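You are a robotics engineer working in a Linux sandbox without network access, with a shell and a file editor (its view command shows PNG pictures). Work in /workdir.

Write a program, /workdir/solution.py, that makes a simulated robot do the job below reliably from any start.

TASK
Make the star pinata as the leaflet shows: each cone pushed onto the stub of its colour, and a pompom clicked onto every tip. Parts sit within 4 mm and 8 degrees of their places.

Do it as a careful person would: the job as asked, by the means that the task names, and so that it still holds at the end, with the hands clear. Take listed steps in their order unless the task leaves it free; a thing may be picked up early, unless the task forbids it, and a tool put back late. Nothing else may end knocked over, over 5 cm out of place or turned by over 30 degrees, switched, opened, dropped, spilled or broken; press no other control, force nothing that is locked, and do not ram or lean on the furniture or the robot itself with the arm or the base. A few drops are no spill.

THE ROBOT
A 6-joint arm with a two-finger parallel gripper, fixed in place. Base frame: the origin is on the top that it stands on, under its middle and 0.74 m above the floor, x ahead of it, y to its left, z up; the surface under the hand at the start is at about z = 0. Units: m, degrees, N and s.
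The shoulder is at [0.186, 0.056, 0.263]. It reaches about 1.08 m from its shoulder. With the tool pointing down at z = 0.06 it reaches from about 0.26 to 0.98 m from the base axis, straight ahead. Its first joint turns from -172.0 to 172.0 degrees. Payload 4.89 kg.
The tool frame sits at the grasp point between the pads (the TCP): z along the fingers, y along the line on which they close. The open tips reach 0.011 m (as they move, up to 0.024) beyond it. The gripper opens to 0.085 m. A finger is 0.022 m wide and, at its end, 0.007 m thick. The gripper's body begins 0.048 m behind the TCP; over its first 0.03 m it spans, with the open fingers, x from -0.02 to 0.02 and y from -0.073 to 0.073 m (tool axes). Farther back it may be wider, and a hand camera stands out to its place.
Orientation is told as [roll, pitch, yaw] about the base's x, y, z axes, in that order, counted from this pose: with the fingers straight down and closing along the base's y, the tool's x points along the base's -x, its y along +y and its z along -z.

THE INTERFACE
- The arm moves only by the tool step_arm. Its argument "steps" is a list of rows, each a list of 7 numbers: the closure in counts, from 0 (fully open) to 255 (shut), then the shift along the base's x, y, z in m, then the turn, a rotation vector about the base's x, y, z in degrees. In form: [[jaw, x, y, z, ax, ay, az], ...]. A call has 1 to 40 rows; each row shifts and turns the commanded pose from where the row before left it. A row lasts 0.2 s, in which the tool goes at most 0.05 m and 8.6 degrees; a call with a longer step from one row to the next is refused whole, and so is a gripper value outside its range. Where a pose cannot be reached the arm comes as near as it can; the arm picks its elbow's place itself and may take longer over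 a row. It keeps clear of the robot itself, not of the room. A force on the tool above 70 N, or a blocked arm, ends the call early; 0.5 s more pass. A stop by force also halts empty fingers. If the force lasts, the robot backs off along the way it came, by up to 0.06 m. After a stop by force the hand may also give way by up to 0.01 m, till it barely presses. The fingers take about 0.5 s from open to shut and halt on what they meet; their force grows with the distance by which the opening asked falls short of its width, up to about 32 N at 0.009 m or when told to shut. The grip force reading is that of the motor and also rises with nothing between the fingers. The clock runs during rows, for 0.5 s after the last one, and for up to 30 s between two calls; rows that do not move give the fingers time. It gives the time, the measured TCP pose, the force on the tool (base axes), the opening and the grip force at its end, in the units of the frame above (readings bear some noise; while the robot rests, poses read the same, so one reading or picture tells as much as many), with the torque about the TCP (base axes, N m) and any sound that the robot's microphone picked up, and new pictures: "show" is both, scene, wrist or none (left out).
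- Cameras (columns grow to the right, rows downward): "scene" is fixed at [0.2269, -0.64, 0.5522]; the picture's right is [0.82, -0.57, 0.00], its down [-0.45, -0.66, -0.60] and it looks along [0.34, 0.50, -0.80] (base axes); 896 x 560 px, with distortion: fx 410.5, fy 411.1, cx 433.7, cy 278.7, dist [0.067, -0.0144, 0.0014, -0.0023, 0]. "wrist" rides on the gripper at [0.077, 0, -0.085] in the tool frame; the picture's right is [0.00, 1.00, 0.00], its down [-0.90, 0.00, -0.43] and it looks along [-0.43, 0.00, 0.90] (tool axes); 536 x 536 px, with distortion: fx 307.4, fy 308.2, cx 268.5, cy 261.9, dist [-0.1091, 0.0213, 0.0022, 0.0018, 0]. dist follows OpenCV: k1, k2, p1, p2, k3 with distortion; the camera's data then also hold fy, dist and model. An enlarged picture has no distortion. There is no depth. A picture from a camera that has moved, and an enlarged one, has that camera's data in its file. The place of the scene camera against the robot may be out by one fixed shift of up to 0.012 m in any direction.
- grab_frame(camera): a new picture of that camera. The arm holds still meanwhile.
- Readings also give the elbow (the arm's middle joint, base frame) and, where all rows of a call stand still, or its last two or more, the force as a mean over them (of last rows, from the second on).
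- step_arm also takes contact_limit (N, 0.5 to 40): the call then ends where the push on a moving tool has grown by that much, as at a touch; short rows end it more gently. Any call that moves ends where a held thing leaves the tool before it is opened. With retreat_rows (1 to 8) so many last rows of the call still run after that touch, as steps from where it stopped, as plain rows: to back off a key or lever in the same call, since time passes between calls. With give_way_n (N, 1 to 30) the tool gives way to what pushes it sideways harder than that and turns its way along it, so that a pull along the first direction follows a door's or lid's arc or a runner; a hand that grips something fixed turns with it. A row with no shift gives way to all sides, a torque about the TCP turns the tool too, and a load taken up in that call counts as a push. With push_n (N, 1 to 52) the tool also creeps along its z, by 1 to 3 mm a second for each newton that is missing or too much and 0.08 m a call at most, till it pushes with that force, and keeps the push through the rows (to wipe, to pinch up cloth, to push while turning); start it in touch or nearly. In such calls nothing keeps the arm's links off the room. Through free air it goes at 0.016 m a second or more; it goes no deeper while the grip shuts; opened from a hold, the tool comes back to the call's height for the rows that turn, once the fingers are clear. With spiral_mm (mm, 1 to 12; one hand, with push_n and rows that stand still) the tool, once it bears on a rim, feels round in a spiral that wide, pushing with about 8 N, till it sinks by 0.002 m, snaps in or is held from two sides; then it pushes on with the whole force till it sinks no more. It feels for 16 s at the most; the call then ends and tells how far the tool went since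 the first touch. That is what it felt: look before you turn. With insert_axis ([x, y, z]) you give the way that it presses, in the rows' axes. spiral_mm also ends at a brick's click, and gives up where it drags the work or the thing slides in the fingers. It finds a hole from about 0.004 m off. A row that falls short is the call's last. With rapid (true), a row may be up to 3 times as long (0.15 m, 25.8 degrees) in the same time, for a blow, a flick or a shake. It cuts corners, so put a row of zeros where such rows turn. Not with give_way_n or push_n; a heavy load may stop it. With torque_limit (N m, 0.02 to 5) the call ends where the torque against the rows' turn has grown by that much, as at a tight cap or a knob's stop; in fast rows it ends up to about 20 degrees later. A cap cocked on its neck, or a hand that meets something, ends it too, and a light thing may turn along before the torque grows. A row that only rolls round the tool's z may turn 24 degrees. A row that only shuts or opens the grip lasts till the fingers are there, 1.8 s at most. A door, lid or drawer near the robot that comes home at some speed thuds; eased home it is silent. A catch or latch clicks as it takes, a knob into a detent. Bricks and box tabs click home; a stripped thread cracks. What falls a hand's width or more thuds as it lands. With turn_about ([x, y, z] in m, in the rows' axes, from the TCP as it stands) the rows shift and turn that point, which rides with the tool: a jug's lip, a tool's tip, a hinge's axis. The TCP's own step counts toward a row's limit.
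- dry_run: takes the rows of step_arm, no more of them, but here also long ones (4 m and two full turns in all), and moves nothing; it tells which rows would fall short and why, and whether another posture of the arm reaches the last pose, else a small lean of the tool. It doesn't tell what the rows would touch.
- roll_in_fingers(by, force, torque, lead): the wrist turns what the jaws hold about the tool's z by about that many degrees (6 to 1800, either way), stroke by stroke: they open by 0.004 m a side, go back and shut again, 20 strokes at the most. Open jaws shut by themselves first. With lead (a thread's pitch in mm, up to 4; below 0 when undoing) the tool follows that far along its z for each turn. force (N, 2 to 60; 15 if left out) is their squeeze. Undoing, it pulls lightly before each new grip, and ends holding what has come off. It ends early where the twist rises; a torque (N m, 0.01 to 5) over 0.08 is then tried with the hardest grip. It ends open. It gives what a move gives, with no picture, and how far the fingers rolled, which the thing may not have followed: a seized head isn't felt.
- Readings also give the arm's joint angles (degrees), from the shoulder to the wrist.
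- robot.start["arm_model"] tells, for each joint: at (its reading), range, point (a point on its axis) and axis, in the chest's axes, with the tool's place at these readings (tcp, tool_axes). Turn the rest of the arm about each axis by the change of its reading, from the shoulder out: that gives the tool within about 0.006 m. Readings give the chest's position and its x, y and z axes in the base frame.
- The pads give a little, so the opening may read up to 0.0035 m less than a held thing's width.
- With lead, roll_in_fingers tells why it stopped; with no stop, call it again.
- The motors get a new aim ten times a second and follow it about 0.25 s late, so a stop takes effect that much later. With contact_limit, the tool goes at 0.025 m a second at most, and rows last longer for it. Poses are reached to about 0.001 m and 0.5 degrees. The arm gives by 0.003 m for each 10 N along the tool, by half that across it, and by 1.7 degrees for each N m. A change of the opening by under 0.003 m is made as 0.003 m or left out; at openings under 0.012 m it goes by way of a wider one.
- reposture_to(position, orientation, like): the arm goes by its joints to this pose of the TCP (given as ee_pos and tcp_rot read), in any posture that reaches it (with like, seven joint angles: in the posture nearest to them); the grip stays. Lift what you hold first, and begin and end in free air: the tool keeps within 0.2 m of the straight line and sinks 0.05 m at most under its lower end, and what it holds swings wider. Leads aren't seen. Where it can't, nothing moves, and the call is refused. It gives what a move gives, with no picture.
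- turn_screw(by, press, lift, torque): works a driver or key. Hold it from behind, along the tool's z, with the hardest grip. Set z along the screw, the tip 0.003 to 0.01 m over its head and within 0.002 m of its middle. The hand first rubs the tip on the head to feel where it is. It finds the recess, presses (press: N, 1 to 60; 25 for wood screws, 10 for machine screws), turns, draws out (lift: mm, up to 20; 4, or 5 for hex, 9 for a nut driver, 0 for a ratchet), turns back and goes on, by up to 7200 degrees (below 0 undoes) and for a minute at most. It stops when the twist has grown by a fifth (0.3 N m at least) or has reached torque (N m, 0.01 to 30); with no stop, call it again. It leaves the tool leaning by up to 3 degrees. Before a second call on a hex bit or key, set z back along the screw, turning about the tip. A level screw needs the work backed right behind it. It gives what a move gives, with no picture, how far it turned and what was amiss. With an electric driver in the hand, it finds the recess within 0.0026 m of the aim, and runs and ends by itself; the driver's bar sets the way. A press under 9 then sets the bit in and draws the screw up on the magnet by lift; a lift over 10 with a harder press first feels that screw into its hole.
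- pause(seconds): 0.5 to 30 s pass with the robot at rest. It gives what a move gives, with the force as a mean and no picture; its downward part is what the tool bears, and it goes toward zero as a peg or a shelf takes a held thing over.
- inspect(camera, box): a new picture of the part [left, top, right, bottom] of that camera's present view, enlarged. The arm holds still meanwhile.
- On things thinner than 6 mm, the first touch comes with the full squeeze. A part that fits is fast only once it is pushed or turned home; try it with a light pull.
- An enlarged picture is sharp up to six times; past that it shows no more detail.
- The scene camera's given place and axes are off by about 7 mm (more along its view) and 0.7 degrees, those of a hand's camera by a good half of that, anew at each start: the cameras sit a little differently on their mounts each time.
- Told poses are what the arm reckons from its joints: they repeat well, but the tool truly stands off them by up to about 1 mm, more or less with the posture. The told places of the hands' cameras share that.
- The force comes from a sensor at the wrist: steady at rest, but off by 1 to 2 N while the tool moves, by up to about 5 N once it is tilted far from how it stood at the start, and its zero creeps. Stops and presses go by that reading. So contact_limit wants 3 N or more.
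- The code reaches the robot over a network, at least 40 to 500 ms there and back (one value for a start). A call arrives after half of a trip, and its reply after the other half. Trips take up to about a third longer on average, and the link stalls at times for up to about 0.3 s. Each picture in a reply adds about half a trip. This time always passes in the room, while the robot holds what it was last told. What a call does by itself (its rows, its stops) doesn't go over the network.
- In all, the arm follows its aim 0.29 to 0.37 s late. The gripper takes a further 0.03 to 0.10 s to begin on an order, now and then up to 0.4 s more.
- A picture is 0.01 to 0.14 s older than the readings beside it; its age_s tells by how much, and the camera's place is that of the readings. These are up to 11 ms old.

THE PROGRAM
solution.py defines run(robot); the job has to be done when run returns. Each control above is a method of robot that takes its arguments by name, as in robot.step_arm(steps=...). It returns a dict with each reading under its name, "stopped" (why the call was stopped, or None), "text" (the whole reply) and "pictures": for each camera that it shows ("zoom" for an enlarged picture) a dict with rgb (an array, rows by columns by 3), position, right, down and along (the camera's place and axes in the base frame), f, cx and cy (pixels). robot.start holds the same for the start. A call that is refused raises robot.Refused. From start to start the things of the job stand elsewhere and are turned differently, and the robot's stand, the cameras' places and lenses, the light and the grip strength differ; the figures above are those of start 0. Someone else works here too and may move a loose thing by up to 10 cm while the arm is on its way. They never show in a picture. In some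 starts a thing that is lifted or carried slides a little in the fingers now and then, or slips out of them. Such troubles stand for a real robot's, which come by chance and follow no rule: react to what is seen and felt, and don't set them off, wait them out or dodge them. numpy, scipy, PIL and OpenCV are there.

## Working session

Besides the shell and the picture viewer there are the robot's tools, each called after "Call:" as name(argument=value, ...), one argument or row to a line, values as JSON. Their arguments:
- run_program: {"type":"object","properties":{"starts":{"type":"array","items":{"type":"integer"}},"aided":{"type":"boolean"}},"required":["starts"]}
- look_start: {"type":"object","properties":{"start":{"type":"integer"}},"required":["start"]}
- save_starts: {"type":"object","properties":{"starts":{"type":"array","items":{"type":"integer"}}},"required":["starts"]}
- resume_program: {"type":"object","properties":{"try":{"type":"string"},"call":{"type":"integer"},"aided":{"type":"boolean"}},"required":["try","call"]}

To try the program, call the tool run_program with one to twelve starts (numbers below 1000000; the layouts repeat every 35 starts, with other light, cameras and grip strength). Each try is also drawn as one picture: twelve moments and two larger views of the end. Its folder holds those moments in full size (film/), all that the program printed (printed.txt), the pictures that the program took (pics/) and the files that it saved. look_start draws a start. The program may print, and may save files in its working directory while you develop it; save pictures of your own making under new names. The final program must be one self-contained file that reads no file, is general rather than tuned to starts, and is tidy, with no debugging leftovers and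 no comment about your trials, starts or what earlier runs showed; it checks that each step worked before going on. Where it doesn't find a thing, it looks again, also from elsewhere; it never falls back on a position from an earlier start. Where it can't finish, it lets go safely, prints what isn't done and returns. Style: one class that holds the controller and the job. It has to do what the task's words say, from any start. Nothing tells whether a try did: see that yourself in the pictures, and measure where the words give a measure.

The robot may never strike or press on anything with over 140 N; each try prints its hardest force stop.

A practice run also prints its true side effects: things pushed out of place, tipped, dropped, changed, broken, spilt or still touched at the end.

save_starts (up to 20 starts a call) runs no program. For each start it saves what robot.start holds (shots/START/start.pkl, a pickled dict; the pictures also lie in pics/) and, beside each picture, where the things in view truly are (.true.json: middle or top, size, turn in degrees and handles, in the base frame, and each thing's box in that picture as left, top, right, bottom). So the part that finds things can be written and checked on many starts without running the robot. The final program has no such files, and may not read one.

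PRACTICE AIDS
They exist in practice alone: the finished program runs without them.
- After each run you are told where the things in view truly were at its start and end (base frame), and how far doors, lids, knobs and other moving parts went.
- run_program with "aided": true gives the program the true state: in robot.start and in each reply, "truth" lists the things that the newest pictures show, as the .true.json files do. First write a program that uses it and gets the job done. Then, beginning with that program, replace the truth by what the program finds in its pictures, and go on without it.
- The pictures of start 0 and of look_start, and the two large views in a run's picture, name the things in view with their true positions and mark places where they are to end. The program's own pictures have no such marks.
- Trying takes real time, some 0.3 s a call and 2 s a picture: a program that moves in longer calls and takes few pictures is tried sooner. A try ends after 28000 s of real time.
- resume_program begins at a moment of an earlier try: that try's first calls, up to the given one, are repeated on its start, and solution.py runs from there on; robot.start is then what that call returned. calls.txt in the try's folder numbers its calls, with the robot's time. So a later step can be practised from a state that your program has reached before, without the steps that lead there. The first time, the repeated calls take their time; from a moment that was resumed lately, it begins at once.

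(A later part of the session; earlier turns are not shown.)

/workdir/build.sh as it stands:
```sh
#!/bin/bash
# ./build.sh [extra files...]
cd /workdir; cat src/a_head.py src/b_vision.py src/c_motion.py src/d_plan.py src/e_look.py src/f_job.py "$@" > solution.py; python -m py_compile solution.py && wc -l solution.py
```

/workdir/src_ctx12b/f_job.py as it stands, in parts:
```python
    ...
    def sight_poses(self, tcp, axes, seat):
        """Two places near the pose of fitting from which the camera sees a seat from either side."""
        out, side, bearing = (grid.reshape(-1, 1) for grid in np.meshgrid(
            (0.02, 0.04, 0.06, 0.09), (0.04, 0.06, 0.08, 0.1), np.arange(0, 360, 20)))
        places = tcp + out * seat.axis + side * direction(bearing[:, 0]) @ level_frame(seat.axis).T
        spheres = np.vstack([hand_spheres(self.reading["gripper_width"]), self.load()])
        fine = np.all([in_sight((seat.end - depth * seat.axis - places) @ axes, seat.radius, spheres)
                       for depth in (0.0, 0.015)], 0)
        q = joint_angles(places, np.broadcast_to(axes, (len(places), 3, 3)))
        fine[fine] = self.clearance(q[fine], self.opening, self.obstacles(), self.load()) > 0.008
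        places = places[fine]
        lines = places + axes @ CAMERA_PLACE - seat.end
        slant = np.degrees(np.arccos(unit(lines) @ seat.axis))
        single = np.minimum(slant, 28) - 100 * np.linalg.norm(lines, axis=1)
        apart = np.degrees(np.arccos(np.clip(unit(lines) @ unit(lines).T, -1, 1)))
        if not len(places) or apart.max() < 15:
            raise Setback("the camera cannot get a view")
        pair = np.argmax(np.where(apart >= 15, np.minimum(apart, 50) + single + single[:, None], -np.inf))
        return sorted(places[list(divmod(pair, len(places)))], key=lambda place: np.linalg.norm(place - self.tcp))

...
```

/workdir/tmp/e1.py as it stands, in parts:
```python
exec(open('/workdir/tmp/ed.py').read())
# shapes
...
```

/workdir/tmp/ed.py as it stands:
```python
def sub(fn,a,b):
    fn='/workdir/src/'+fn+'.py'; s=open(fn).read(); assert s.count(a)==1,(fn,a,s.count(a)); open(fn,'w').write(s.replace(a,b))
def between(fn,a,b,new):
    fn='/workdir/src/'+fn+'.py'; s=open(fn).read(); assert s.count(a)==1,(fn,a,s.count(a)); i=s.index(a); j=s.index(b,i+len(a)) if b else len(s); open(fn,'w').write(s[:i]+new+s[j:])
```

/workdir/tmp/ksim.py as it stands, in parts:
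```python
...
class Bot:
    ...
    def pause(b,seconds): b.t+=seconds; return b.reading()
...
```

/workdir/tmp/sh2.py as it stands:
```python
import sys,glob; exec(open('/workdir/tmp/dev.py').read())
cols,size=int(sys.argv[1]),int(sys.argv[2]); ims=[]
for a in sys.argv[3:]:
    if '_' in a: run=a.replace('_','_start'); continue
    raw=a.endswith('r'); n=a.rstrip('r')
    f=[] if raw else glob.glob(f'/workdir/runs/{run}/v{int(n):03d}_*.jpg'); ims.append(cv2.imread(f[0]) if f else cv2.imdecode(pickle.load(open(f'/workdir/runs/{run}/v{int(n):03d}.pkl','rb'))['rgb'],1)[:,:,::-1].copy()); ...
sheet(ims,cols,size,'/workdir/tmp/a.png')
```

Call:
run_program(
  starts=[117,118,119,120,121,122,123,124,125,126,127,128],
  aided=false,
)

```text
start 117: the program ran to its end; ended at 1843 s after 1055 calls; force stops 0; side effects: none; picture: runs/063_start117/film.png
truly, at the start (base frame, m): pinata ball middle [0.559, -0.486, 0.092], turned 105.0 degrees; red cone middle [0.881, -0.514, 0.05], turned 137.0 degrees; yellow cone middle [0.429, -0.289, 0.05], turned -112.0 degrees; blue cone middle [0.969, -0.396, 0.05], turned 149.0 degrees; orange cone middle [0.366, -0.479, 0.05], turned 178.0 degrees; green cone middle [0.695, -0.34, 0.05], turned 35.0 degrees; purple cone middle [0.136, -0.296, 0.05], turned 29.0 degrees; pink cone middle [0.776, -0.423, 0.05], turned -77.0 degrees; gold rosette middle [0.341, -0.177, 0.005], turned 92.0 degrees; white pompom middle [0.262, -0.451, 0.013], turned -60.0 degrees; white pompom middle [0.358, -0.299, 0.013], turned 26.0 degrees; white pompom middle [0.087, -0.407, 0.013], turned 170.0 degrees; white pompom middle [0.412, -0.354, 0.013], turned 70.0 degrees; white pompom middle [0.602, -0.217, 0.013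], turned -2.0 degrees; white pompom middle [0.702, -0.258, 0.013], turned 38.0 degrees; white pompom middle [0.655, -0.206, 0.013], turned 78.0 degrees
truly, at the end (base frame, m): pinata ball middle [0.502, -0.449, 0.092], turned 110.0 degrees; red cone middle [0.466, -0.35, 0.117], turned -156.0 degrees; yellow cone middle [0.398, -0.432, 0.117], turned -115.0 degrees; blue cone middle [0.434, -0.53, 0.117], turned -36.0 degrees; orange cone middle [0.538, -0.548, 0.117], turned 17.0 degrees; green cone middle [0.605, -0.469, 0.117], turned 104.0 degrees; purple cone middle [0.569, -0.368, 0.117], turned -36.0 degrees; pink cone middle [0.502, -0.449, 0.213], turned -91.0 degrees; gold rosette middle [0.502, -0.449, 0.159], turned 112.0 degrees; white pompom middle [0.347, -0.424, 0.123], turned 64.0 degrees; white pompom middle [0.401, -0.569, 0.123], turned -90.0 degrees; white pompom middle [0.656, -0.48, 0.125], turned 67.0 degrees; white pompom middle [0.555, -0.596, 0.125], turned 18.0 degrees; white pompom middle [0.601, -0.327, 0.123], turned 39.0 degrees; white pompom middle [0.502, -0.449, 0.264], turned 80.0 degrees; white pompom middle [0.448, -0.302, 0.123], turned 25.0 degrees
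fitted 15 clicked 7 setbacks 1 pics 175 cpu 75

start 118: the program ran to its end; ended at 1799 s after 1199 calls; force stops 0; side effects: none; picture: runs/063_start118/film.png
truly, at the start (base frame, m): pinata ball middle [0.547, -0.31, 0.092], turned 97.0 degrees; red cone middle [0.751, -0.103, 0.05], turned -14.0 degrees; yellow cone middle [0.411, -0.363, 0.05], turned 100.0 degrees; blue cone middle [0.903, -0.407, 0.05], turned -61.0 degrees; orange cone middle [0.384, -0.198, 0.05], turned -109.0 degrees; green cone middle [0.726, -0.501, 0.05], turned 59.0 degrees; purple cone middle [0.483, -0.454, 0.05], turned -79.0 degrees; pink cone middle [0.728, -0.397, 0.05], turned -178.0 degrees; gold rosette middle [0.093, -0.425, 0.005], turned 104.0 degrees; white pompom middle [0.189, -0.486, 0.013], turned 11.0 degrees; white pompom middle [0.237, -0.232, 0.013], turned -93.0 degrees; white pompom middle [0.518, -0.531, 0.013], turned -47.0 degrees; white pompom middle [0.956, -0.285, 0.013], turned -164.0 degrees; white pompom middle [0.791, -0.493, 0.013], turned 114.0 degrees; white pompom middle [0.658, -0.261, 0.013], turned -172.0 degrees; white pompom middle [0.79, -0.395, 0.013], turned -89.0 degrees
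truly, at the end (base frame, m): pinata ball middle [0.549, -0.366, 0.092], turned 118.0 degrees; red cone middle [0.501, -0.272, 0.117], turned -138.0 degrees; yellow cone middle [0.444, -0.36, 0.117], turned -88.0 degrees; blue cone middle [0.492, -0.454, 0.117], turned 143.0 degrees; orange cone middle [0.598, -0.459, 0.117], turned -165.0 degrees; green cone middle [0.654, -0.369, 0.117], turned 72.0 degrees; purple cone middle [0.605, -0.276, 0.117], turned -32.0 degrees; pink cone middle [0.549, -0.366, 0.213], turned -177.0 degrees; gold rosette middle [0.549, -0.366, 0.159], turned 166.0 degrees; white pompom middle [0.393, -0.357, 0.124], turned 95.0 degrees; white pompom middle [0.464, -0.497, 0.124], turned -31.0 degrees; white pompom middle [0.633, -0.233, 0.123], turned -27.0 degrees; white pompom middle [0.622, -0.505, 0.123], turned -151.0 degrees; white pompom middle [0.549, -0.366, 0.264], turned 103.0 degrees; white pompom middle [0.706, -0.37, 0.124], turned -85.0 degrees; white pompom middle [0.478, -0.226, 0.124], turned -176.0 degrees
fitted 15 clicked 7 setbacks 2 pics 206 cpu 144

start 119: the program ran to its end; ended at 1705 s after 1072 calls; force stops 0; side effects: none; picture: runs/063_start119/film.png
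truly, at the start (base frame, m): pinata ball middle [0.361, -0.578, 0.092], turned 157.0 degrees; red cone middle [0.226, -0.396, 0.05], turned 105.0 degrees; yellow cone middle [0.39, -0.93, 0.05], turned -5.0 degrees; blue cone middle [0.41, -0.319, 0.05], turned -133.0 degrees; orange cone middle [0.35, -0.732, 0.05], turned -108.0 degrees; green cone middle [0.494, -0.27, 0.05], turned -20.0 degrees; purple cone middle [0.443, -0.808, 0.05], turned -128.0 degrees; pink cone middle [0.198, -0.483, 0.05], turned -75.0 degrees; gold rosette middle [0.539, -0.74, 0.005], turned -43.0 degrees; white pompom middle [0.279, -0.723, 0.013], turned -61.0 degrees; white pompom middle [0.229, -0.88, 0.013], turned 30.0 degrees; white pompom middle [0.362, -0.844, 0.013], turned -156.0 degrees; white pompom middle [0.286, -0.266, 0.013], turned 12.0 degrees; white pompom middle [0.446, -0.446, 0.013], turned 15.0 degrees; white pompom middle [0.236, -0.192, 0.013], turned 32.0 degrees; white pompom middle [0.34, -0.383, 0.013], turned -129.0 degrees
truly, at the end (base frame, m): pinata ball middle [0.366, -0.562, 0.092], turned 146.0 degrees; red cone middle [0.278, -0.504, 0.117], turned 61.0 degrees; yellow cone middle [0.272, -0.609, 0.117], turned -71.0 degrees; blue cone middle [0.359, -0.667, 0.117], turned -6.0 degrees; orange cone middle [0.454, -0.62, 0.117], turned -142.0 degrees; green cone middle [0.46, -0.514, 0.117], turned 127.0 degrees; purple cone middle [0.373, -0.457, 0.117], turned -16.0 degrees; pink cone middle [0.366, -0.562, 0.213], turned -54.0 degrees; gold rosette middle [0.366, -0.562, 0.159], turned -53.0 degrees; white pompom middle [0.497, -0.648, 0.124], turned -134.0 degrees; white pompom middle [0.366, -0.562, 0.264], turned 41.0 degrees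; white pompom middle [0.355, -0.718, 0.124], turned -27.0 degrees; white pompom middle [0.235, -0.477, 0.124], turned 53.0 degrees; white pompom middle [0.376, -0.406, 0.123], turned -160.0 degrees; white pompom middle [0.226, -0.631, 0.125], turned 110.0 degrees; white pompom middle [0.506, -0.491, 0.123], turned -21.0 degrees
fitted 15 clicked 7 setbacks 0 pics 184 cpu 78

start 120: the program ran to its end; ended at 1602 s after 1088 calls; force stops 0; side effects: none; picture: runs/063_start120/film.png
truly, at the start (base frame, m): pinata ball middle [0.373, -0.41, 0.092], turned 114.0 degrees; red cone middle [0.182, -0.247, 0.05], turned 165.0 degrees; yellow cone middle [0.227, -0.732, 0.05], turned 15.0 degrees; blue cone middle [0.492, 0.041, 0.05], turned -58.0 degrees; orange cone middle [0.538, -0.802, 0.05], turned 39.0 degrees; green cone middle [0.222, -0.507, 0.05], turned 131.0 degrees; purple cone middle [0.348, -0.708, 0.05], turned -135.0 degrees; pink cone middle [0.548, -0.44, 0.05], turned -176.0 degrees; gold rosette middle [0.488, -0.887, 0.005], turned 125.0 degrees; white pompom middle [0.467, -0.805, 0.013], turned -168.0 degrees; white pompom middle [0.346, -0.545, 0.013], turned -25.0 degrees; white pompom middle [0.494, -0.59, 0.013], turned -90.0 degrees; white pompom middle [0.416, -0.153, 0.013], turned 46.0 degrees; white pompom middle [0.168, -0.11, 0.013], turned -165.0 degrees; white pompom middle [0.407, -0.084, 0.013], turned 135.0 degrees; white pompom middle [0.476, -0.166, 0.013], turned 173.0 degrees
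truly, at the end (base frame, m): pinata ball middle [0.418, -0.415, 0.092], turned 111.0 degrees; red cone middle [0.38, -0.317, 0.117], turned 72.0 degrees; yellow cone middle [0.314, -0.398, 0.117], turned 30.0 degrees; blue cone middle [0.351, -0.497, 0.117], turned -51.0 degrees; orange cone middle [0.455, -0.514, 0.117], turned 33.0 degrees; green cone middle [0.522, -0.433, 0.117], turned 76.0 degrees; purple cone middle [0.484, -0.334, 0.117], turned 107.0 degrees; pink cone middle [0.418, -0.415, 0.213], turned -134.0 degrees; gold rosette middle [0.417, -0.416, 0.159], turned 138.0 degrees; white pompom middle [0.36, -0.27, 0.124], turned 9.0 degrees; white pompom middle [0.418, -0.415, 0.264], turned -11.0 degrees; white pompom middle [0.572, -0.443, 0.124], turned -142.0 degrees; white pompom middle [0.473, -0.562, 0.123], turned -174.0 degrees; white pompom middle [0.264, -0.39, 0.124], turned -116.0 degrees; white pompom middle [0.318, -0.537, 0.123], turned 139.0 degrees; white pompom middle [0.516, -0.294, 0.124], turned 122.0 degrees
fitted 15 clicked 7 setbacks 1 pics 187 cpu 134

start 121: the program ran to its end; ended at 1528 s after 974 calls; force stops 0; side effects: none; picture: runs/063_start121/film.png
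truly, at the start (base frame, m): pinata ball middle [0.415, -0.338, 0.092], turned 149.0 degrees; red cone middle [0.574, -0.418, 0.05], turned 93.0 degrees; yellow cone middle [-0.084, -0.368, 0.05], turned 59.0 degrees; blue cone middle [0.627, -0.339, 0.05], turned 79.0 degrees; orange cone middle [0.154, -0.479, 0.05], turned -121.0 degrees; green cone middle [0.59, -0.123, 0.05], turned 59.0 degrees; purple cone middle [0.141, -0.372, 0.05], turned -26.0 degrees; pink cone middle [0.485, -0.159, 0.05], turned -169.0 degrees; gold rosette middle [0.313, -0.136, 0.005], turned 56.0 degrees; white pompom middle [0.264, -0.401, 0.013], turned 68.0 degrees; white pompom middle [0.041, -0.417, 0.013], turned -102.0 degrees; white pompom middle [0.066, -0.462, 0.013], turned 77.0 degrees; white pompom middle [0.565, -0.217, 0.013], turned 115.0 degrees; white pompom middle [0.802, -0.454, 0.013], turned 3.0 degrees; white pompom middle [0.621, -0.226, 0.013], turned 57.0 degrees; white pompom middle [0.841, -0.316, 0.013], turned 51.0 degrees
truly, at the end (base frame, m): pinata ball middle [0.417, -0.344, 0.092], turned 167.0 degrees; red cone middle [0.314, -0.321, 0.117], turned 179.0 degrees; yellow cone middle [0.346, -0.422, 0.117], turned 141.0 degrees; blue cone middle [0.449, -0.445, 0.117], turned -120.0 degrees; orange cone middle [0.52, -0.368, 0.117], turned 78.0 degrees; green cone middle [0.489, -0.268, 0.117], turned -47.0 degrees; purple cone middle [0.386, -0.244, 0.117], turned -141.0 degrees; pink cone middle [0.417, -0.345, 0.213], turned 175.0 degrees; gold rosette middle [0.417, -0.345, 0.159], turned 56.0 degrees; white pompom middle [0.264, -0.309, 0.123], turned 79.0 degrees; white pompom middle [0.417, -0.345, 0.264], turned -48.0 degrees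; white pompom middle [0.525, -0.231, 0.123], turned -33.0 degrees; white pompom middle [0.57, -0.379, 0.124], turned -104.0 degrees; white pompom middle [0.465, -0.493, 0.124], turned -138.0 degrees; white pompom middle [0.37, -0.195, 0.124], turned 23.0 degrees; white pompom middle [0.312, -0.461, 0.124], turned -38.0 degrees
fitted 15 clicked 7 setbacks 0 pics 165 cpu 67

start 122: the program ran to its end; ended at 1647 s after 1058 calls; force stops 0; side effects: none; picture: runs/063_start122/film.png
truly, at the start (base frame, m): pinata ball middle [0.414, 0.103, 0.092], turned 56.0 degrees; red cone middle [0.653, 0.052, 0.05], turned 24.0 degrees; yellow cone middle [0.417, -0.263, 0.05], turned 155.0 degrees; blue cone middle [0.83, 0.49, 0.05], turned 150.0 degrees; orange cone middle [0.529, -0.099, 0.05], turned -46.0 degrees; green cone middle [1.008, 0.39, 0.05], turned -159.0 degrees; purple cone middle [0.304, -0.339, 0.05], turned 141.0 degrees; pink cone middle [0.669, 0.236, 0.05], turned -156.0 degrees; gold rosette middle [0.345, -0.139, 0.005], turned -33.0 degrees; white pompom middle [0.654, -0.19, 0.013], turned -150.0 degrees; white pompom middle [0.65, -0.067, 0.013], turned -53.0 degrees; white pompom middle [0.199, 0.073, 0.013], turned -79.0 degrees; white pompom middle [0.898, 0.171, 0.013], turned -131.0 degrees; white pompom middle [0.745, 0.201, 0.013], turned 132.0 degrees; white pompom middle [0.772, 0.081, 0.013], turned 3.0 degrees; white pompom middle [0.643, 0.16, 0.013], turned 48.0 degrees
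truly, at the end (base frame, m): pinata ball middle [0.505, 0.042, 0.092], turned 47.0 degrees; red cone middle [0.577, 0.119, 0.117], turned 148.0 degrees; yellow cone middle [0.476, 0.143, 0.117], turned 21.0 degrees; blue cone middle [0.402, 0.066, 0.117], turned -107.0 degrees; orange cone middle [0.432, -0.034, 0.117], turned 108.0 degrees; green cone middle [0.536, -0.059, 0.117], turned 29.0 degrees; purple cone middle [0.608, 0.018, 0.117], turned 77.0 degrees; pink cone middle [0.505, 0.042, 0.213], turned -163.0 degrees; gold rosette middle [0.505, 0.042, 0.159], turned 9.0 degrees; white pompom middle [0.462, 0.193, 0.124], turned -157.0 degrees; white pompom middle [0.658, 0.006, 0.123], turned 79.0 degrees; white pompom middle [0.352, 0.078, 0.123], turned -102.0 degrees; white pompom middle [0.396, -0.07, 0.125], turned -41.0 degrees; white pompom middle [0.55, -0.108, 0.123], turned -150.0 degrees; white pompom middle [0.611, 0.158, 0.123], turned 141.0 degrees; white pompom middle [0.505, 0.042, 0.264], turned 41.0 degrees
fitted 15 clicked 7 setbacks 0 pics 175 cpu 187

start 123: the program ran to its end; ended at 1374 s after 998 calls; force stops 0; side effects: none; picture: runs/063_start123/film.png
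truly, at the start (base frame, m): pinata ball middle [0.665, -0.063, 0.092], turned 132.0 degrees; red cone middle [0.431, 0.319, 0.05], turned -42.0 degrees; yellow cone middle [0.964, -0.322, 0.05], turned -142.0 degrees; blue cone middle [0.506, 0.065, 0.05], turned 150.0 degrees; orange cone middle [0.99, -0.498, 0.05], turned 95.0 degrees; green cone middle [0.74, 0.036, 0.05], turned 42.0 degrees; purple cone middle [0.748, -0.448, 0.05], turned -34.0 degrees; pink cone middle [0.457, -0.024, 0.05], turned 107.0 degrees; gold rosette middle [0.57, -0.311, 0.005], turned -54.0 degrees; white pompom middle [0.738, -0.38, 0.013], turned -145.0 degrees; white pompom middle [0.766, -0.297, 0.013], turned 60.0 degrees; white pompom middle [0.868, -0.163, 0.013], turned 2.0 degrees; white pompom middle [0.433, -0.146, 0.013], turned 152.0 degrees; white pompom middle [0.353, 0.177, 0.013], turned -176.0 degrees; white pompom middle [0.495, 0.145, 0.013], turned 105.0 degrees; white pompom middle [0.38, -0.117, 0.013], turned -169.0 degrees
truly, at the end (base frame, m): pinata ball middle [0.663, -0.079, 0.092], turned 135.0 degrees; red cone middle [0.588, -0.005, 0.117], turned -46.0 degrees; yellow cone middle [0.561, -0.108, 0.117], turned -35.0 degrees; blue cone middle [0.636, -0.181, 0.117], turned 161.0 degrees; orange cone middle [0.737, -0.154, 0.117], turned 45.0 degrees; green cone middle [0.764, -0.051, 0.117], turned -162.0 degrees; purple cone middle [0.689, 0.023, 0.117], turned 161.0 degrees; pink cone middle [0.663, -0.08, 0.213], turned 124.0 degrees; gold rosette middle [0.663, -0.08, 0.159], turned -19.0 degrees; white pompom middle [0.512, -0.122, 0.124], turned 152.0 degrees; white pompom middle [0.551, 0.031, 0.123], turned 54.0 degrees; white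 pompom middle [0.701, 0.073, 0.124], turned -12.0 degrees; white pompom middle [0.623, -0.231, 0.123], turned 164.0 degrees; white pompom middle [0.663, -0.08, 0.264], turned -159.0 degrees; white pompom middle [0.814, -0.038, 0.123], turned 91.0 degrees; white pompom middle [0.773, -0.19, 0.124], turned -115.0 degrees
fitted 15 clicked 7 setbacks 0 pics 164 cpu 62

start 124: the program ran to its end; ended at 1730 s after 1167 calls; force stops 0; side effects: none; picture: runs/063_start124/film.png
truly, at the start (base frame, m): pinata ball middle [0.565, -0.366, 0.092], turned -54.0 degrees; red cone middle [0.733, -0.314, 0.05], turned 71.0 degrees; yellow cone middle [0.128, -0.438, 0.05], turned 55.0 degrees; blue cone middle [0.995, -0.366, 0.05], turned -103.0 degrees; orange cone middle [0.357, -0.451, 0.05], turned 7.0 degrees; green cone middle [0.64, -0.532, 0.05], turned 1.0 degrees; purple cone middle [0.217, -0.281, 0.05], turned -139.0 degrees; pink cone middle [0.857, -0.497, 0.05], turned 84.0 degrees; gold rosette middle [0.387, -0.2, 0.005], turned 34.0 degrees; white pompom middle [0.328, -0.308, 0.013], turned -14.0 degrees; white pompom middle [0.474, -0.538, 0.013], turned 106.0 degrees; white pompom middle [0.536, -0.506, 0.013], turned -127.0 degrees; white pompom middle [0.836, -0.178, 0.013], turned -134.0 degrees; white pompom middle [0.766, -0.562, 0.013], turned -116.0 degrees; white pompom middle [0.724, -0.218, 0.013], turned -59.0 degrees; white pompom middle [0.757, -0.413, 0.013], turned -92.0 degrees
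truly, at the end (base frame, m): pinata ball middle [0.562, -0.367, 0.092], turned -64.0 degrees; red cone middle [0.606, -0.462, 0.117], turned 41.0 degrees; yellow cone middle [0.666, -0.375, 0.117], turned -98.0 degrees; blue cone middle [0.621, -0.28, 0.117], turned 148.0 degrees; orange cone middle [0.516, -0.272, 0.117], turned 51.0 degrees; green cone middle [0.457, -0.358, 0.117], turned 91.0 degrees; purple cone middle [0.503, -0.455, 0.117], turned -34.0 degrees; pink cone middle [0.562, -0.367, 0.213], turned 85.0 degrees; gold rosette middle [0.562, -0.366, 0.159], turned 34.0 degrees; white pompom middle [0.65, -0.238, 0.124], turned -39.0 degrees; white pompom middle [0.475, -0.498, 0.124], turned 158.0 degrees; white pompom middle [0.406, -0.353, 0.124], turned -91.0 degrees; white pompom middle [0.718, -0.379, 0.124], turned 107.0 degrees; white pompom middle [0.628, -0.509, 0.123], turned -161.0 degrees; white pompom middle [0.494, -0.226, 0.125], turned -158.0 degrees; white pompom middle [0.562, -0.367, 0.264], turned -102.0 degrees
fitted 15 clicked 7 setbacks 5 pics 206 cpu 83

start 125: the program ran to its end; ended at 1458 s after 1059 calls; force stops 0; side effects: none; picture: runs/063_start125/film.png
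truly, at the start (base frame, m): pinata ball middle [0.628, -0.261, 0.092], turned 128.0 degrees; red cone middle [0.587, -0.478, 0.05], turned -82.0 degrees; yellow cone middle [0.254, -0.266, 0.05], turned 107.0 degrees; blue cone middle [0.934, -0.35, 0.05], turned 164.0 degrees; orange cone middle [0.354, -0.339, 0.05], turned 117.0 degrees; green cone middle [0.82, -0.284, 0.05], turned -70.0 degrees; purple cone middle [0.469, -0.407, 0.05], turned 151.0 degrees; pink cone middle [0.86, -0.391, 0.05], turned 96.0 degrees; gold rosette middle [0.341, -0.252, 0.005], turned -2.0 degrees; white pompom middle [0.458, -0.285, 0.013], turned 171.0 degrees; white pompom middle [0.454, -0.206, 0.013], turned 100.0 degrees; white pompom middle [0.104, -0.36, 0.013], turned -39.0 degrees; white pompom middle [0.665, -0.428, 0.013], turned -113.0 degrees; white pompom middle [0.914, -0.158, 0.013], turned -133.0 degrees; white pompom middle [0.951, -0.27, 0.013], turned 28.0 degrees; white pompom middle [0.724, -0.434, 0.013], turned 49.0 degrees
truly, at the end (base frame, m): pinata ball middle [0.619, -0.319, 0.092], turned 122.0 degrees; red cone middle [0.565, -0.228, 0.117], turned 27.0 degrees; yellow cone middle [0.514, -0.322, 0.117], turned -108.0 degrees; blue cone middle [0.569, -0.412, 0.117], turned 148.0 degrees; orange cone middle [0.674, -0.408, 0.117], turned 27.0 degrees; green cone middle [0.724, -0.317, 0.117], turned 81.0 degrees; purple cone middle [0.669, -0.226, 0.117], turned 151.0 degrees; pink cone middle [0.619, -0.319, 0.213], turned 104.0 degrees; gold rosette middle [0.619, -0.319, 0.159], turned 24.0 degrees; white pompom middle [0.694, -0.181, 0.123], turned -176.0 degrees; white pompom middle [0.619, -0.319, 0.264], turned 107.0 degrees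; white pompom middle [0.776, -0.317, 0.124], turned -126.0 degrees; white pompom middle [0.462, -0.324, 0.124], turned 86.0 degrees; white pompom middle [0.701, -0.452, 0.123], turned -176.0 degrees; white pompom middle [0.546, -0.457, 0.124], turned -26.0 degrees; white pompom middle [0.539, -0.184, 0.124], turned 37.0 degrees
fitted 15 clicked 7 setbacks 0 pics 179 cpu 86

start 126: the program ran to its end; ended at 1509 s after 1019 calls; force stops 0; side effects: none; picture: runs/063_start126/film.png
truly, at the start (base frame, m): pinata ball middle [0.441, -0.381, 0.092], turned -21.0 degrees; red cone middle [0.778, -0.323, 0.05], turned -110.0 degrees; yellow cone middle [0.33, -0.077, 0.05], turned 149.0 degrees; blue cone middle [0.668, -0.397, 0.05], turned 4.0 degrees; orange cone middle [0.352, -0.204, 0.05], turned -135.0 degrees; green cone middle [0.536, -0.126, 0.05], turned -64.0 degrees; purple cone middle [0.54, -0.228, 0.05], turned -107.0 degrees; pink cone middle [0.668, -0.251, 0.05], turned -105.0 degrees; gold rosette middle [0.428, -0.08, 0.005], turned -102.0 degrees; white pompom middle [0.192, -0.27, 0.013], turned -114.0 degrees; white pompom middle [0.416, -0.239, 0.013], turned -171.0 degrees; white pompom middle [0.658, -0.335, 0.013], turned 168.0 degrees; white pompom middle [0.883, -0.174, 0.013], turned -119.0 degrees; white pompom middle [0.805, -0.42, 0.013], turned 57.0 degrees; white pompom middle [0.641, -0.188, 0.013], turned 79.0 degrees; white pompom middle [0.945, -0.074, 0.013], turned -18.0 degrees
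truly, at the end (base frame, m): pinata ball middle [0.437, -0.381, 0.092], turned -22.0 degrees; red cone middle [0.535, -0.419, 0.117], turned 51.0 degrees; yellow cone middle [0.52, -0.316, 0.117], turned -15.0 degrees; blue cone middle [0.423, -0.276, 0.117], turned 8.0 degrees; orange cone middle [0.34, -0.341, 0.117], turned 12.0 degrees; green cone middle [0.355, -0.445, 0.117], turned -50.0 degrees; purple cone middle [0.452, -0.485, 0.117], turned -22.0 degrees; pink cone middle [0.437, -0.38, 0.213], turned -125.0 degrees; gold rosette middle [0.437, -0.38, 0.159], turned -135.0 degrees; white pompom middle [0.437, -0.38, 0.264], turned -86.0 degrees; white pompom middle [0.293, -0.321, 0.124], turned 61.0 degrees; white pompom middle [0.56, -0.283, 0.124], turned 108.0 degrees; white pompom middle [0.314, -0.477, 0.125], turned -38.0 degrees; white pompom middle [0.416, -0.225, 0.123], turned -14.0 degrees; white pompom middle [0.584, -0.437, 0.124], turned -123.0 degrees; white pompom middle [0.459, -0.535, 0.125], turned -173.0 degrees
fitted 15 clicked 7 setbacks 1 pics 175 cpu 70

start 127: the program ran to its end; ended at 1658 s after 1071 calls; force stops 0; side effects: none; picture: runs/063_start127/film.png
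truly, at the start (base frame, m): pinata ball middle [0.258, 0.618, 0.092], turned -171.0 degrees; red cone middle [0.397, 0.445, 0.05], turned 111.0 degrees; yellow cone middle [0.389, 0.177, 0.05], turned -51.0 degrees; blue cone middle [0.032, 0.486, 0.05], turned 73.0 degrees; orange cone middle [0.081, 0.253, 0.05], turned -158.0 degrees; green cone middle [0.055, 0.604, 0.05], turned -120.0 degrees; purple cone middle [0.193, 0.491, 0.05], turned -66.0 degrees; pink cone middle [0.258, 0.817, 0.05], turned -159.0 degrees; gold rosette middle [0.227, 0.115, 0.005], turned 31.0 degrees; white pompom middle [0.369, 0.039, 0.013], turned -54.0 degrees; white pompom middle [0.252, 0.335, 0.013], turned -42.0 degrees; white pompom middle [0.133, 0.459, 0.013], turned -61.0 degrees; white pompom middle [0.37, 0.91, 0.013], turned 99.0 degrees; white pompom middle [0.309, 0.74, 0.013], turned 133.0 degrees; white pompom middle [0.1, 0.774, 0.013], turned -137.0 degrees; white pompom middle [0.177, 0.849, 0.013], turned 53.0 degrees
truly, at the end (base frame, m): pinata ball middle [0.265, 0.599, 0.092], turned -141.0 degrees; red cone middle [0.184, 0.533, 0.117], turned 125.0 degrees; yellow cone middle [0.282, 0.495, 0.117], turned 97.0 degrees; blue cone middle [0.364, 0.561, 0.117], turned 81.0 degrees; orange cone middle [0.347, 0.665, 0.117], turned -45.0 degrees; green cone middle [0.249, 0.703, 0.117], turned 24.0 degrees; purple cone middle [0.167, 0.637, 0.117], turned -115.0 degrees; pink cone middle [0.266, 0.599, 0.213], turned -158.0 degrees; gold rosette middle [0.266, 0.599, 0.159], turned 92.0 degrees; white pompom middle [0.388, 0.697, 0.124], turned 129.0 degrees; white pompom middle [0.29, 0.445, 0.124], turned 22.0 degrees; white pompom middle [0.241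, 0.754, 0.124], turned -162.0 degrees; white pompom middle [0.144, 0.5, 0.123], turned 137.0 degrees; white pompom middle [0.119, 0.655, 0.123], turned 83.0 degrees; white pompom middle [0.412, 0.543, 0.123], turned -115.0 degrees; white pompom middle [0.266, 0.599, 0.264], turned 46.0 degrees
fitted 15 clicked 7 setbacks 1 pics 176 cpu 74

start 128: the program ran to its end; ended at 2018 s after 1175 calls; force stops 0; side effects: none; picture: runs/063_start128/film.png
truly, at the start (base frame, m): pinata ball middle [0.59, -0.503, 0.092], turned 4.0 degrees; red cone middle [0.825, -0.29, 0.05], turned 11.0 degrees; yellow cone middle [0.314, -0.489, 0.05], turned -130.0 degrees; blue cone middle [0.899, -0.251, 0.05], turned 116.0 degrees; orange cone middle [0.15, -0.35, 0.05], turned 96.0 degrees; green cone middle [0.718, -0.283, 0.05], turned 85.0 degrees; purple cone middle [0.437, -0.215, 0.05], turned 133.0 degrees; pink cone middle [0.697, -0.209, 0.05], turned 76.0 degrees; gold rosette middle [0.583, -0.337, 0.005], turned 51.0 degrees; white pompom middle [0.336, -0.403, 0.013], turned 57.0 degrees; white pompom middle [0.184, -0.477, 0.013], turned -156.0 degrees; white pompom middle [0.489, -0.305, 0.013], turned -120.0 degrees; white pompom middle [0.546, -0.207, 0.013], turned 146.0 degrees; white pompom middle [0.666, -0.374, 0.013], turned 136.0 degrees; white pompom middle [0.902, -0.417, 0.013], turned 31.0 degrees; white pompom middle [0.721, -0.485, 0.013], turned -175.0 degrees
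truly, at the end (base frame, m): pinata ball middle [0.513, -0.473, 0.092], turned -16.0 degrees; red cone middle [0.614, -0.502, 0.117], turned -102.0 degrees; yellow cone middle [0.588, -0.4, 0.117], turned -59.0 degrees; blue cone middle [0.487, -0.371, 0.117], turned -178.0 degrees; orange cone middle [0.412, -0.444, 0.117], turned 76.0 degrees; green cone middle [0.437, -0.546, 0.117], turned 159.0 degrees; purple cone middle [0.538, -0.575, 0.117], turned 10.0 degrees; pink cone middle [0.512, -0.473, 0.213], turned 47.0 degrees; gold rosette middle [0.513, -0.473, 0.159], turned 62.0 degrees; white pompom middle [0.549, -0.625, 0.124], turned 10.0 degrees; white pompom middle [0.625, -0.364, 0.123], turned 150.0 degrees; white pompom middle [0.399, -0.581, 0.125], turned -87.0 degrees; white pompom middle [0.363, -0.429, 0.125], turned 91.0 degrees; white pompom middle [0.664, -0.516, 0.123], turned -107.0 degrees; white pompom middle [0.475, -0.321, 0.123], turned -165.0 degrees; white pompom middle [0.512, -0.473, 0.264], turned -166.0 degrees
fitted 15 clicked 7 setbacks 3 pics 207 cpu 105
```

```bash
cd /workdir; for d in runs/063_*; do grep -HE "SETBACK|PROUD|STRUCK|thud|crack" $d/log.txt | sed 's/runs.063_start//; s/.log.txt//' | cut -c1-85; done
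```

```text
117:[1028] SETBACK the pompom is not where it was ['advance:2011', 'fetch:1978', 'g:2
118:[131] SETBACK there is no room for the hand ['relocate:1897', 'g:2103', 'pick:162
118:[1195] SETBACK the fingers have missed the pompom ['advance:2011', 'fetch:1978', 
120:[99] SETBACK the pictures of the ball disagree ['advance:2096', 'advance:1992', '
124:[1195] SETBACK the ball is not where it was ['fetch:1980', 'g:2103', 'fit:1794', 
124:[1211] SETBACK the ball is not where it was ['advance:2001', 'g:2103', 'fit:1794'
124:[1228] SETBACK the ball is not where it was ['advance:2001', 'g:2103', 'fit:1794'
124:[1279] SETBACK the fingers have missed the pompom ['advance:2011', 'fetch:1978', 
124:[1590] SETBACK the pompom has slipped from the fingers ['send:1001', 'note:993', 
126:[1208] SETBACK the pompom has not clicked ['advance:2096', 'advance:2006', 'g:210
127:[4] SETBACK the arm was stopped on its way ['find_room:1550', 'free_shoulder:1533
128:[1074] SETBACK the fingers have missed the pompom ['advance:2011', 'fetch:1978', 
128:[1470] SETBACK the pompom has not clicked ['advance:2096', 'advance:2006', 'g:210
128:[1776] SETBACK the pompom has not clicked ['advance:2096', 'advance:2006', 'g:210
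```

```bash
cd /workdir; grep -B7 -A7 "have missed" runs/063_start118/log.txt runs/063_start128/log.txt runs/061_start110/log.txt -h | cut -c1-130 | grep -v "rings\|look_at"; echo; head -4 runs/063_start127/log.txt | cut -c1-420; echo; awk -F'[][]' '$2>1170 && $2<1330' runs/063_start124/log.txt | grep -v "rings\|----" | cut -c1-125
```

```text
[1170] press_top -> snap
[1170] ---- call 763 fitted 9 clicked 1
[1181]   examine 132 [789.8, -395.7] upright 0
[1181] pick ('pompom', 'white', 'upright', [789.8, -395.7], 42, ('purple',))
[1185]   refit 133 [0.6, 0.1] share 0.87 upright 0
[1194]   landing 0.2 pompom 42
[1195] SETBACK the fingers have missed the pompom ['advance:2011', 'fetch:1978', 'g:2103', 'pick:1642']
[1198] ---- call 787 fitted 9 clicked 1
[1212]   examine 137 [518.9, -532.0] upright 0
[1212] pick ('pompom', 'white', 'upright', [518.9, -532.0], 42, ('purple',))
[1216]   refit 138 [-0.3, 0.2] share 0.90 upright 0
[1225]   landing 0.1 pompom 42
[1228] pick -> (0.0237, 17.4)
--
[1037]   slide 20.2/20.0 True end(h,v) [-1.0, -0.0] 7(-0.1,0.4):1.1(-1.3,-2.0) 13(-0.7,-0.5):0.5(0.3,1.1) 22(-0.7,0.3):0.6(1.0,-1.
[1041] ---- call 585 fitted 8 clicked 0
[1055]   examine 112 [336.4, -402.5] upright 0
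[1055] pick ('pompom', 'white', 'upright', [336.4, -402.5], 42, ('pink',))
[1061]   refit 113 [-0.0, -0.1] share 0.85 upright 0
[1072]   landing 0.8 pompom 42
[1074] SETBACK the fingers have missed the pompom ['advance:2011', 'fetch:1978', 'g:2103', 'pick:1642']
[1077] ---- call 609 fitted 8 clicked 0
[1085] shift_ball (False, [512.0, -461.6], 344, 'to', [512.0, -461.6], 4, 43.1)
[1108] ---- call 627 fitted 8 clicked 0
[1122]   examine 120 [721.6, -484.6] upright 0
[1122] pick ('pompom', 'white', 'upright', [721.6, -484.6], 42, ('pink',))
--
[636]   fit_piece blue [83] shift [0.5, 0.6, 0.3] tilt 0.3 share 0.95
[670]   slide 21.3/20.0 True end(h,v) [0.1, -0.2] 17(-0.2,-0.2):-0.3(1.1,0.4) 23(0.1,-0.2):3.2(0.2,-0.5)
[673] ---- call 463 fitted 6 clicked 0
[684] pick ('rosette', 'gold', 'upright', [325.6, -331.3], 0, ('pink',))
[688]   refit 87 [0.6, -0.2] share 0.86 upright 0
[697]   landing 0.5 rosette 0
[698] SETBACK the fingers have missed the rosette ['advance:2011', 'fetch:1978', 'g:2103', 'pick:1642']
[701] ---- call 485 fitted 6 clicked 0
[708] survey ([('rosette', 'gold')], (0.42, array([ 0.3085, -0.3037,  0.139 ])))
[716] survey -> (2, [])
[716] shift_ball (True, [508.0, -277.6], 1, 'to', [528.0, -297.6], 21, 17.8)
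[765] ---- call 510 fitted 6 clicked 0

[0] ---- call 0 fitted 0 clicked 0
[4] CUT [93.9 -8.2 84.6 72.7 64.6 26.2] None ['wrist_force: [-0.5, 0.0, 0.0]', 'gripper_width: 0.0853', 'grip_force: 0.1', "out of reach, approached as far as the arm can: row 13 (row 13: the arm would meet the robot's body; short by 0.01 m and 3.0 degrees)"]
[4] SETBACK the arm was stopped on its way ['find_room:1550', 'free_shoulder:1533', 'look_round:1511', 'travel:1158']
[4] ---- call 2 fitted 0 clicked 0

[1178]   landing 0.5 pompom 60
[1180] pick -> (0.0236, 16.8)
[1180] fit ('pompom', 'red')
[1195]   fit_piece red [132, 133] shift [-1.9, -0.4, 0.5] tilt 2.3 share 0.31
[1195] SETBACK the ball is not where it was ['fetch:1980', 'g:2103', 'fit:1794', 'measure_seat:1742']
[1201] look_at_ball -> (135, [573.6, -362.0], 295.4, 3)
[1201] fit ('pompom', 'red')
[1211]   fit_piece red [137, 138] shift [-2.1, -0.1, 0.2] tilt 2.7 share 0.34
[1211] SETBACK the ball is not where it was ['advance:2001', 'g:2103', 'fit:1794', 'measure_seat:1742']
[1218] look_at_ball -> (140, [573.5, -361.9], 295.5, 3)
[1218] fit ('pompom', 'red')
[1228]   fit_piece red [142, 143] shift [-1.8, -0.7, 1.0] tilt 2.4 share 0.38
[1228] SETBACK the ball is not where it was ['advance:2001', 'g:2103', 'fit:1794', 'measure_seat:1742']
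[1244] set_down -> [568.5, -523.9]
[1252] look_at_ball -> (145, [573.4, -361.7], 295.4, 4)
[1252] survey ([], (0.42, None))
[1257] survey -> (1, [])
[1263]   examine 148 [566.9, -524.1] upright 0
[1263] pick ('pompom', 'white', 'upright', [566.9, -524.1], 60, ('red',))
[1268]   refit 149 [-0.2, 1.0] share 0.86 upright 0
[1277]   landing 0.3 pompom 60
[1279] SETBACK the fingers have missed the pompom ['advance:2011', 'fetch:1978', 'g:2103', 'pick:1642']
[1290] look_at_ball -> (151, [573.3, -361.6], 295.4, 4)
[1290] survey ([], (0.42, None))
[1294] survey -> (1, [])
[1300]   examine 154 [764.7, -563.1] upright 0
[1300] pick ('pompom', 'white', 'upright', [764.7, -563.1], 60, ('red',))
[1305]   refit 155 [-0.2, 1.3] share 0.98 upright 0
[1310]   landing 0.4 pompom 60
[1313] pick -> (0.0236, 21.0)
[1313] fit ('pompom', 'red')
[1323]   fit_piece red [157, 158] shift [-1.6, -0.9, 0.6] tilt 1.2 share 0.83
```

```bash
cd /workdir; python tmp/sh2.py 4 300 063_124 132 133 157 158 149 150 063_118 133 134
```

```text
(no output)
```

View /workdir/tmp/a.png

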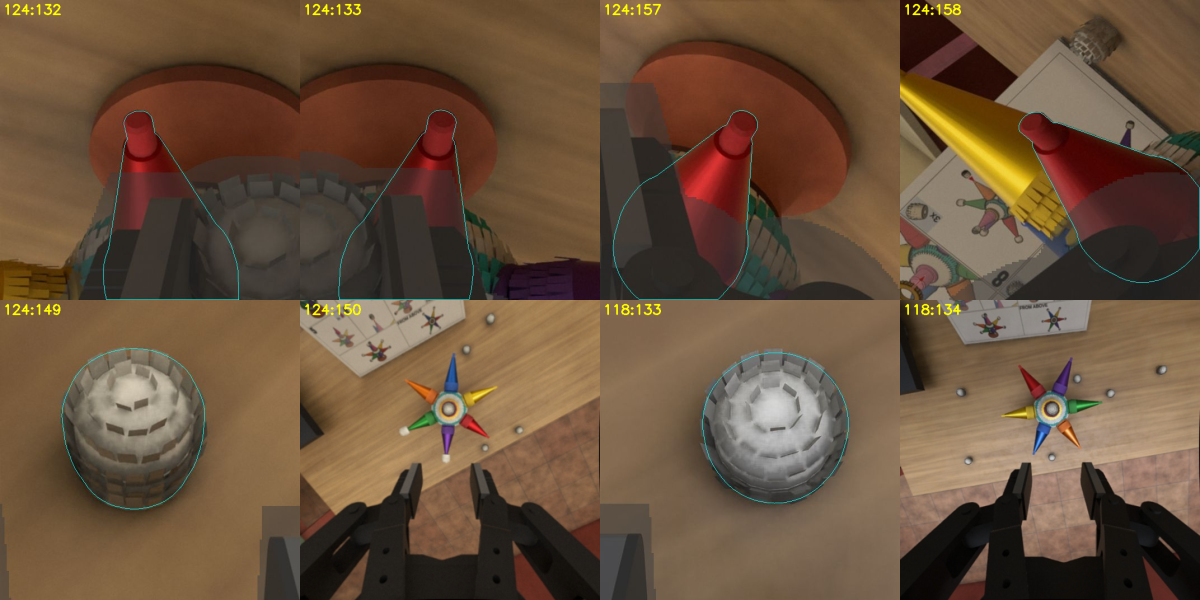

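```bash
cd /workdir; grep -c "have missed" runs/0{49,51,53,56,58}_*/log.txt | grep -v ":0"; awk '$2>1190 && $2<1199' runs/063_start118/calls.txt; cat > solution.py <<'E'
def run(robot):
    show=lambda r: print(r['time'],r['ee_pos'],r['gripper_width'],r['grip_force'],r['stopped'],r.get('heard'),[l for l in r['text'].split('\n') if not l.startswith(('ee_','tcp_','wrist_','joint','elbow','chest','time','grip','mean'))])
    show(robot.start)
    for k in range(2): show(robot.pause(seconds=0.5))
E
```

```text
runs/049_start80/log.txt:1
runs/053_start79/log.txt:1
runs/053_start86/log.txt:1
runs/053_start95/log.txt:1
780 1190.2 s step_arm
781 1191.1 s step_arm
782 1192.0 s step_arm
783 1193.0 s step_arm
784 1194.2 s pause
785 1195.3 s step_arm
786 1196.5 s step_arm
787 1198.2 s step_arm
```

Call:
resume_program(
  try="063_start118",
  call=785,
)

```text
start 118: the program ran to its end; ended at 1198 s after 2 calls; force stops 0; side effects: none; picture: runs/064_start118/film.png
truly, at the start (base frame, m): pinata ball middle [0.547, -0.31, 0.092], turned 97.0 degrees; red cone middle [0.751, -0.103, 0.05], turned -14.0 degrees; yellow cone middle [0.411, -0.363, 0.05], turned 100.0 degrees; blue cone middle [0.903, -0.407, 0.05], turned -61.0 degrees; orange cone middle [0.384, -0.198, 0.05], turned -109.0 degrees; green cone middle [0.726, -0.501, 0.05], turned 59.0 degrees; purple cone middle [0.483, -0.454, 0.05], turned -79.0 degrees; pink cone middle [0.728, -0.397, 0.05], turned -178.0 degrees; gold rosette middle [0.093, -0.425, 0.005], turned 104.0 degrees; white pompom middle [0.189, -0.486, 0.013], turned 11.0 degrees; white pompom middle [0.237, -0.232, 0.013], turned -93.0 degrees; white pompom middle [0.518, -0.531, 0.013], turned -47.0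 degrees; white pompom middle [0.956, -0.285, 0.013], turned -164.0 degrees; white pompom middle [0.791, -0.493, 0.013], turned 114.0 degrees; white pompom middle [0.658, -0.261, 0.013], turned -172.0 degrees; white pompom middle [0.79, -0.395, 0.013], turned -89.0 degrees
truly, at the end (base frame, m): pinata ball middle [0.548, -0.349, 0.092], turned 117.0 degrees; red cone middle [0.5, -0.256, 0.117], turned -137.0 degrees; yellow cone middle [0.443, -0.344, 0.117], turned -87.0 degrees; blue cone middle [0.492, -0.437, 0.119], turned 144.0 degrees; orange cone middle [0.596, -0.443, 0.117], turned -165.0 degrees; green cone middle [0.653, -0.354, 0.117], turned 67.0 degrees; purple cone middle [0.604, -0.26, 0.117], turned -32.0 degrees; pink cone middle [0.548, -0.349, 0.213], turned -177.0 degrees; gold rosette middle [0.548, -0.349, 0.159], turned 165.0 degrees; white pompom middle [0.189, -0.486, 0.013], turned 11.0 degrees; white pompom middle [0.237, -0.232, 0.013], turned -93.0 degrees; white pompom middle [0.956, -0.285, 0.013], turned -164.0 degrees; white pompom middle [0.548, -0.349, 0.264], turned 103.0 degrees; white pompom middle [0.658, -0.261, 0.013], turned -172.0 degrees; white pompom middle [0.77, -0.332, 0.013], turned -82.0 degrees
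1195.3 [0.7844, -0.4052, 0.0262] 0.0189 0.1 None None []
1196.5 [0.7844, -0.4052, 0.0262] 0.0189 0.0 None None []
1197.7 [0.7844, -0.4052, 0.0262] 0.0189 0.1 None None []
```

```bash
cd /workdir; python - <<'E'
exec(open('/workdir/tmp/ed.py').read())
sub('f_job','''        """Two places near the pose of fitting from which the camera sees a seat from either side."""
''','''        """Two places near the pose of fitting from which the camera sees a seat from either side.

        After setbacks they vary, as the seat may have stood before a ground of its own colour."""
''')
sub('f_job','''        single = np.minimum(slant, 28) - 100 * np.linalg.norm(lines, axis=1)
''','''        single = (np.minimum(slant, 28) - 100 * np.linalg.norm(lines, axis=1)
                  + self.random.normal(0, 2 * min(self.setbacks, 3), len(places)))
''')
E
./build.sh; python tmp/lint.py; ./build.sh src/z_debug.py
```

```text
2050 solution.py
unused top ['run']
attrs never read []
unused methods []
unused methods ['__init__']
no doc ['__init__']
long funcs []
long lines []
2180 solution.py
```

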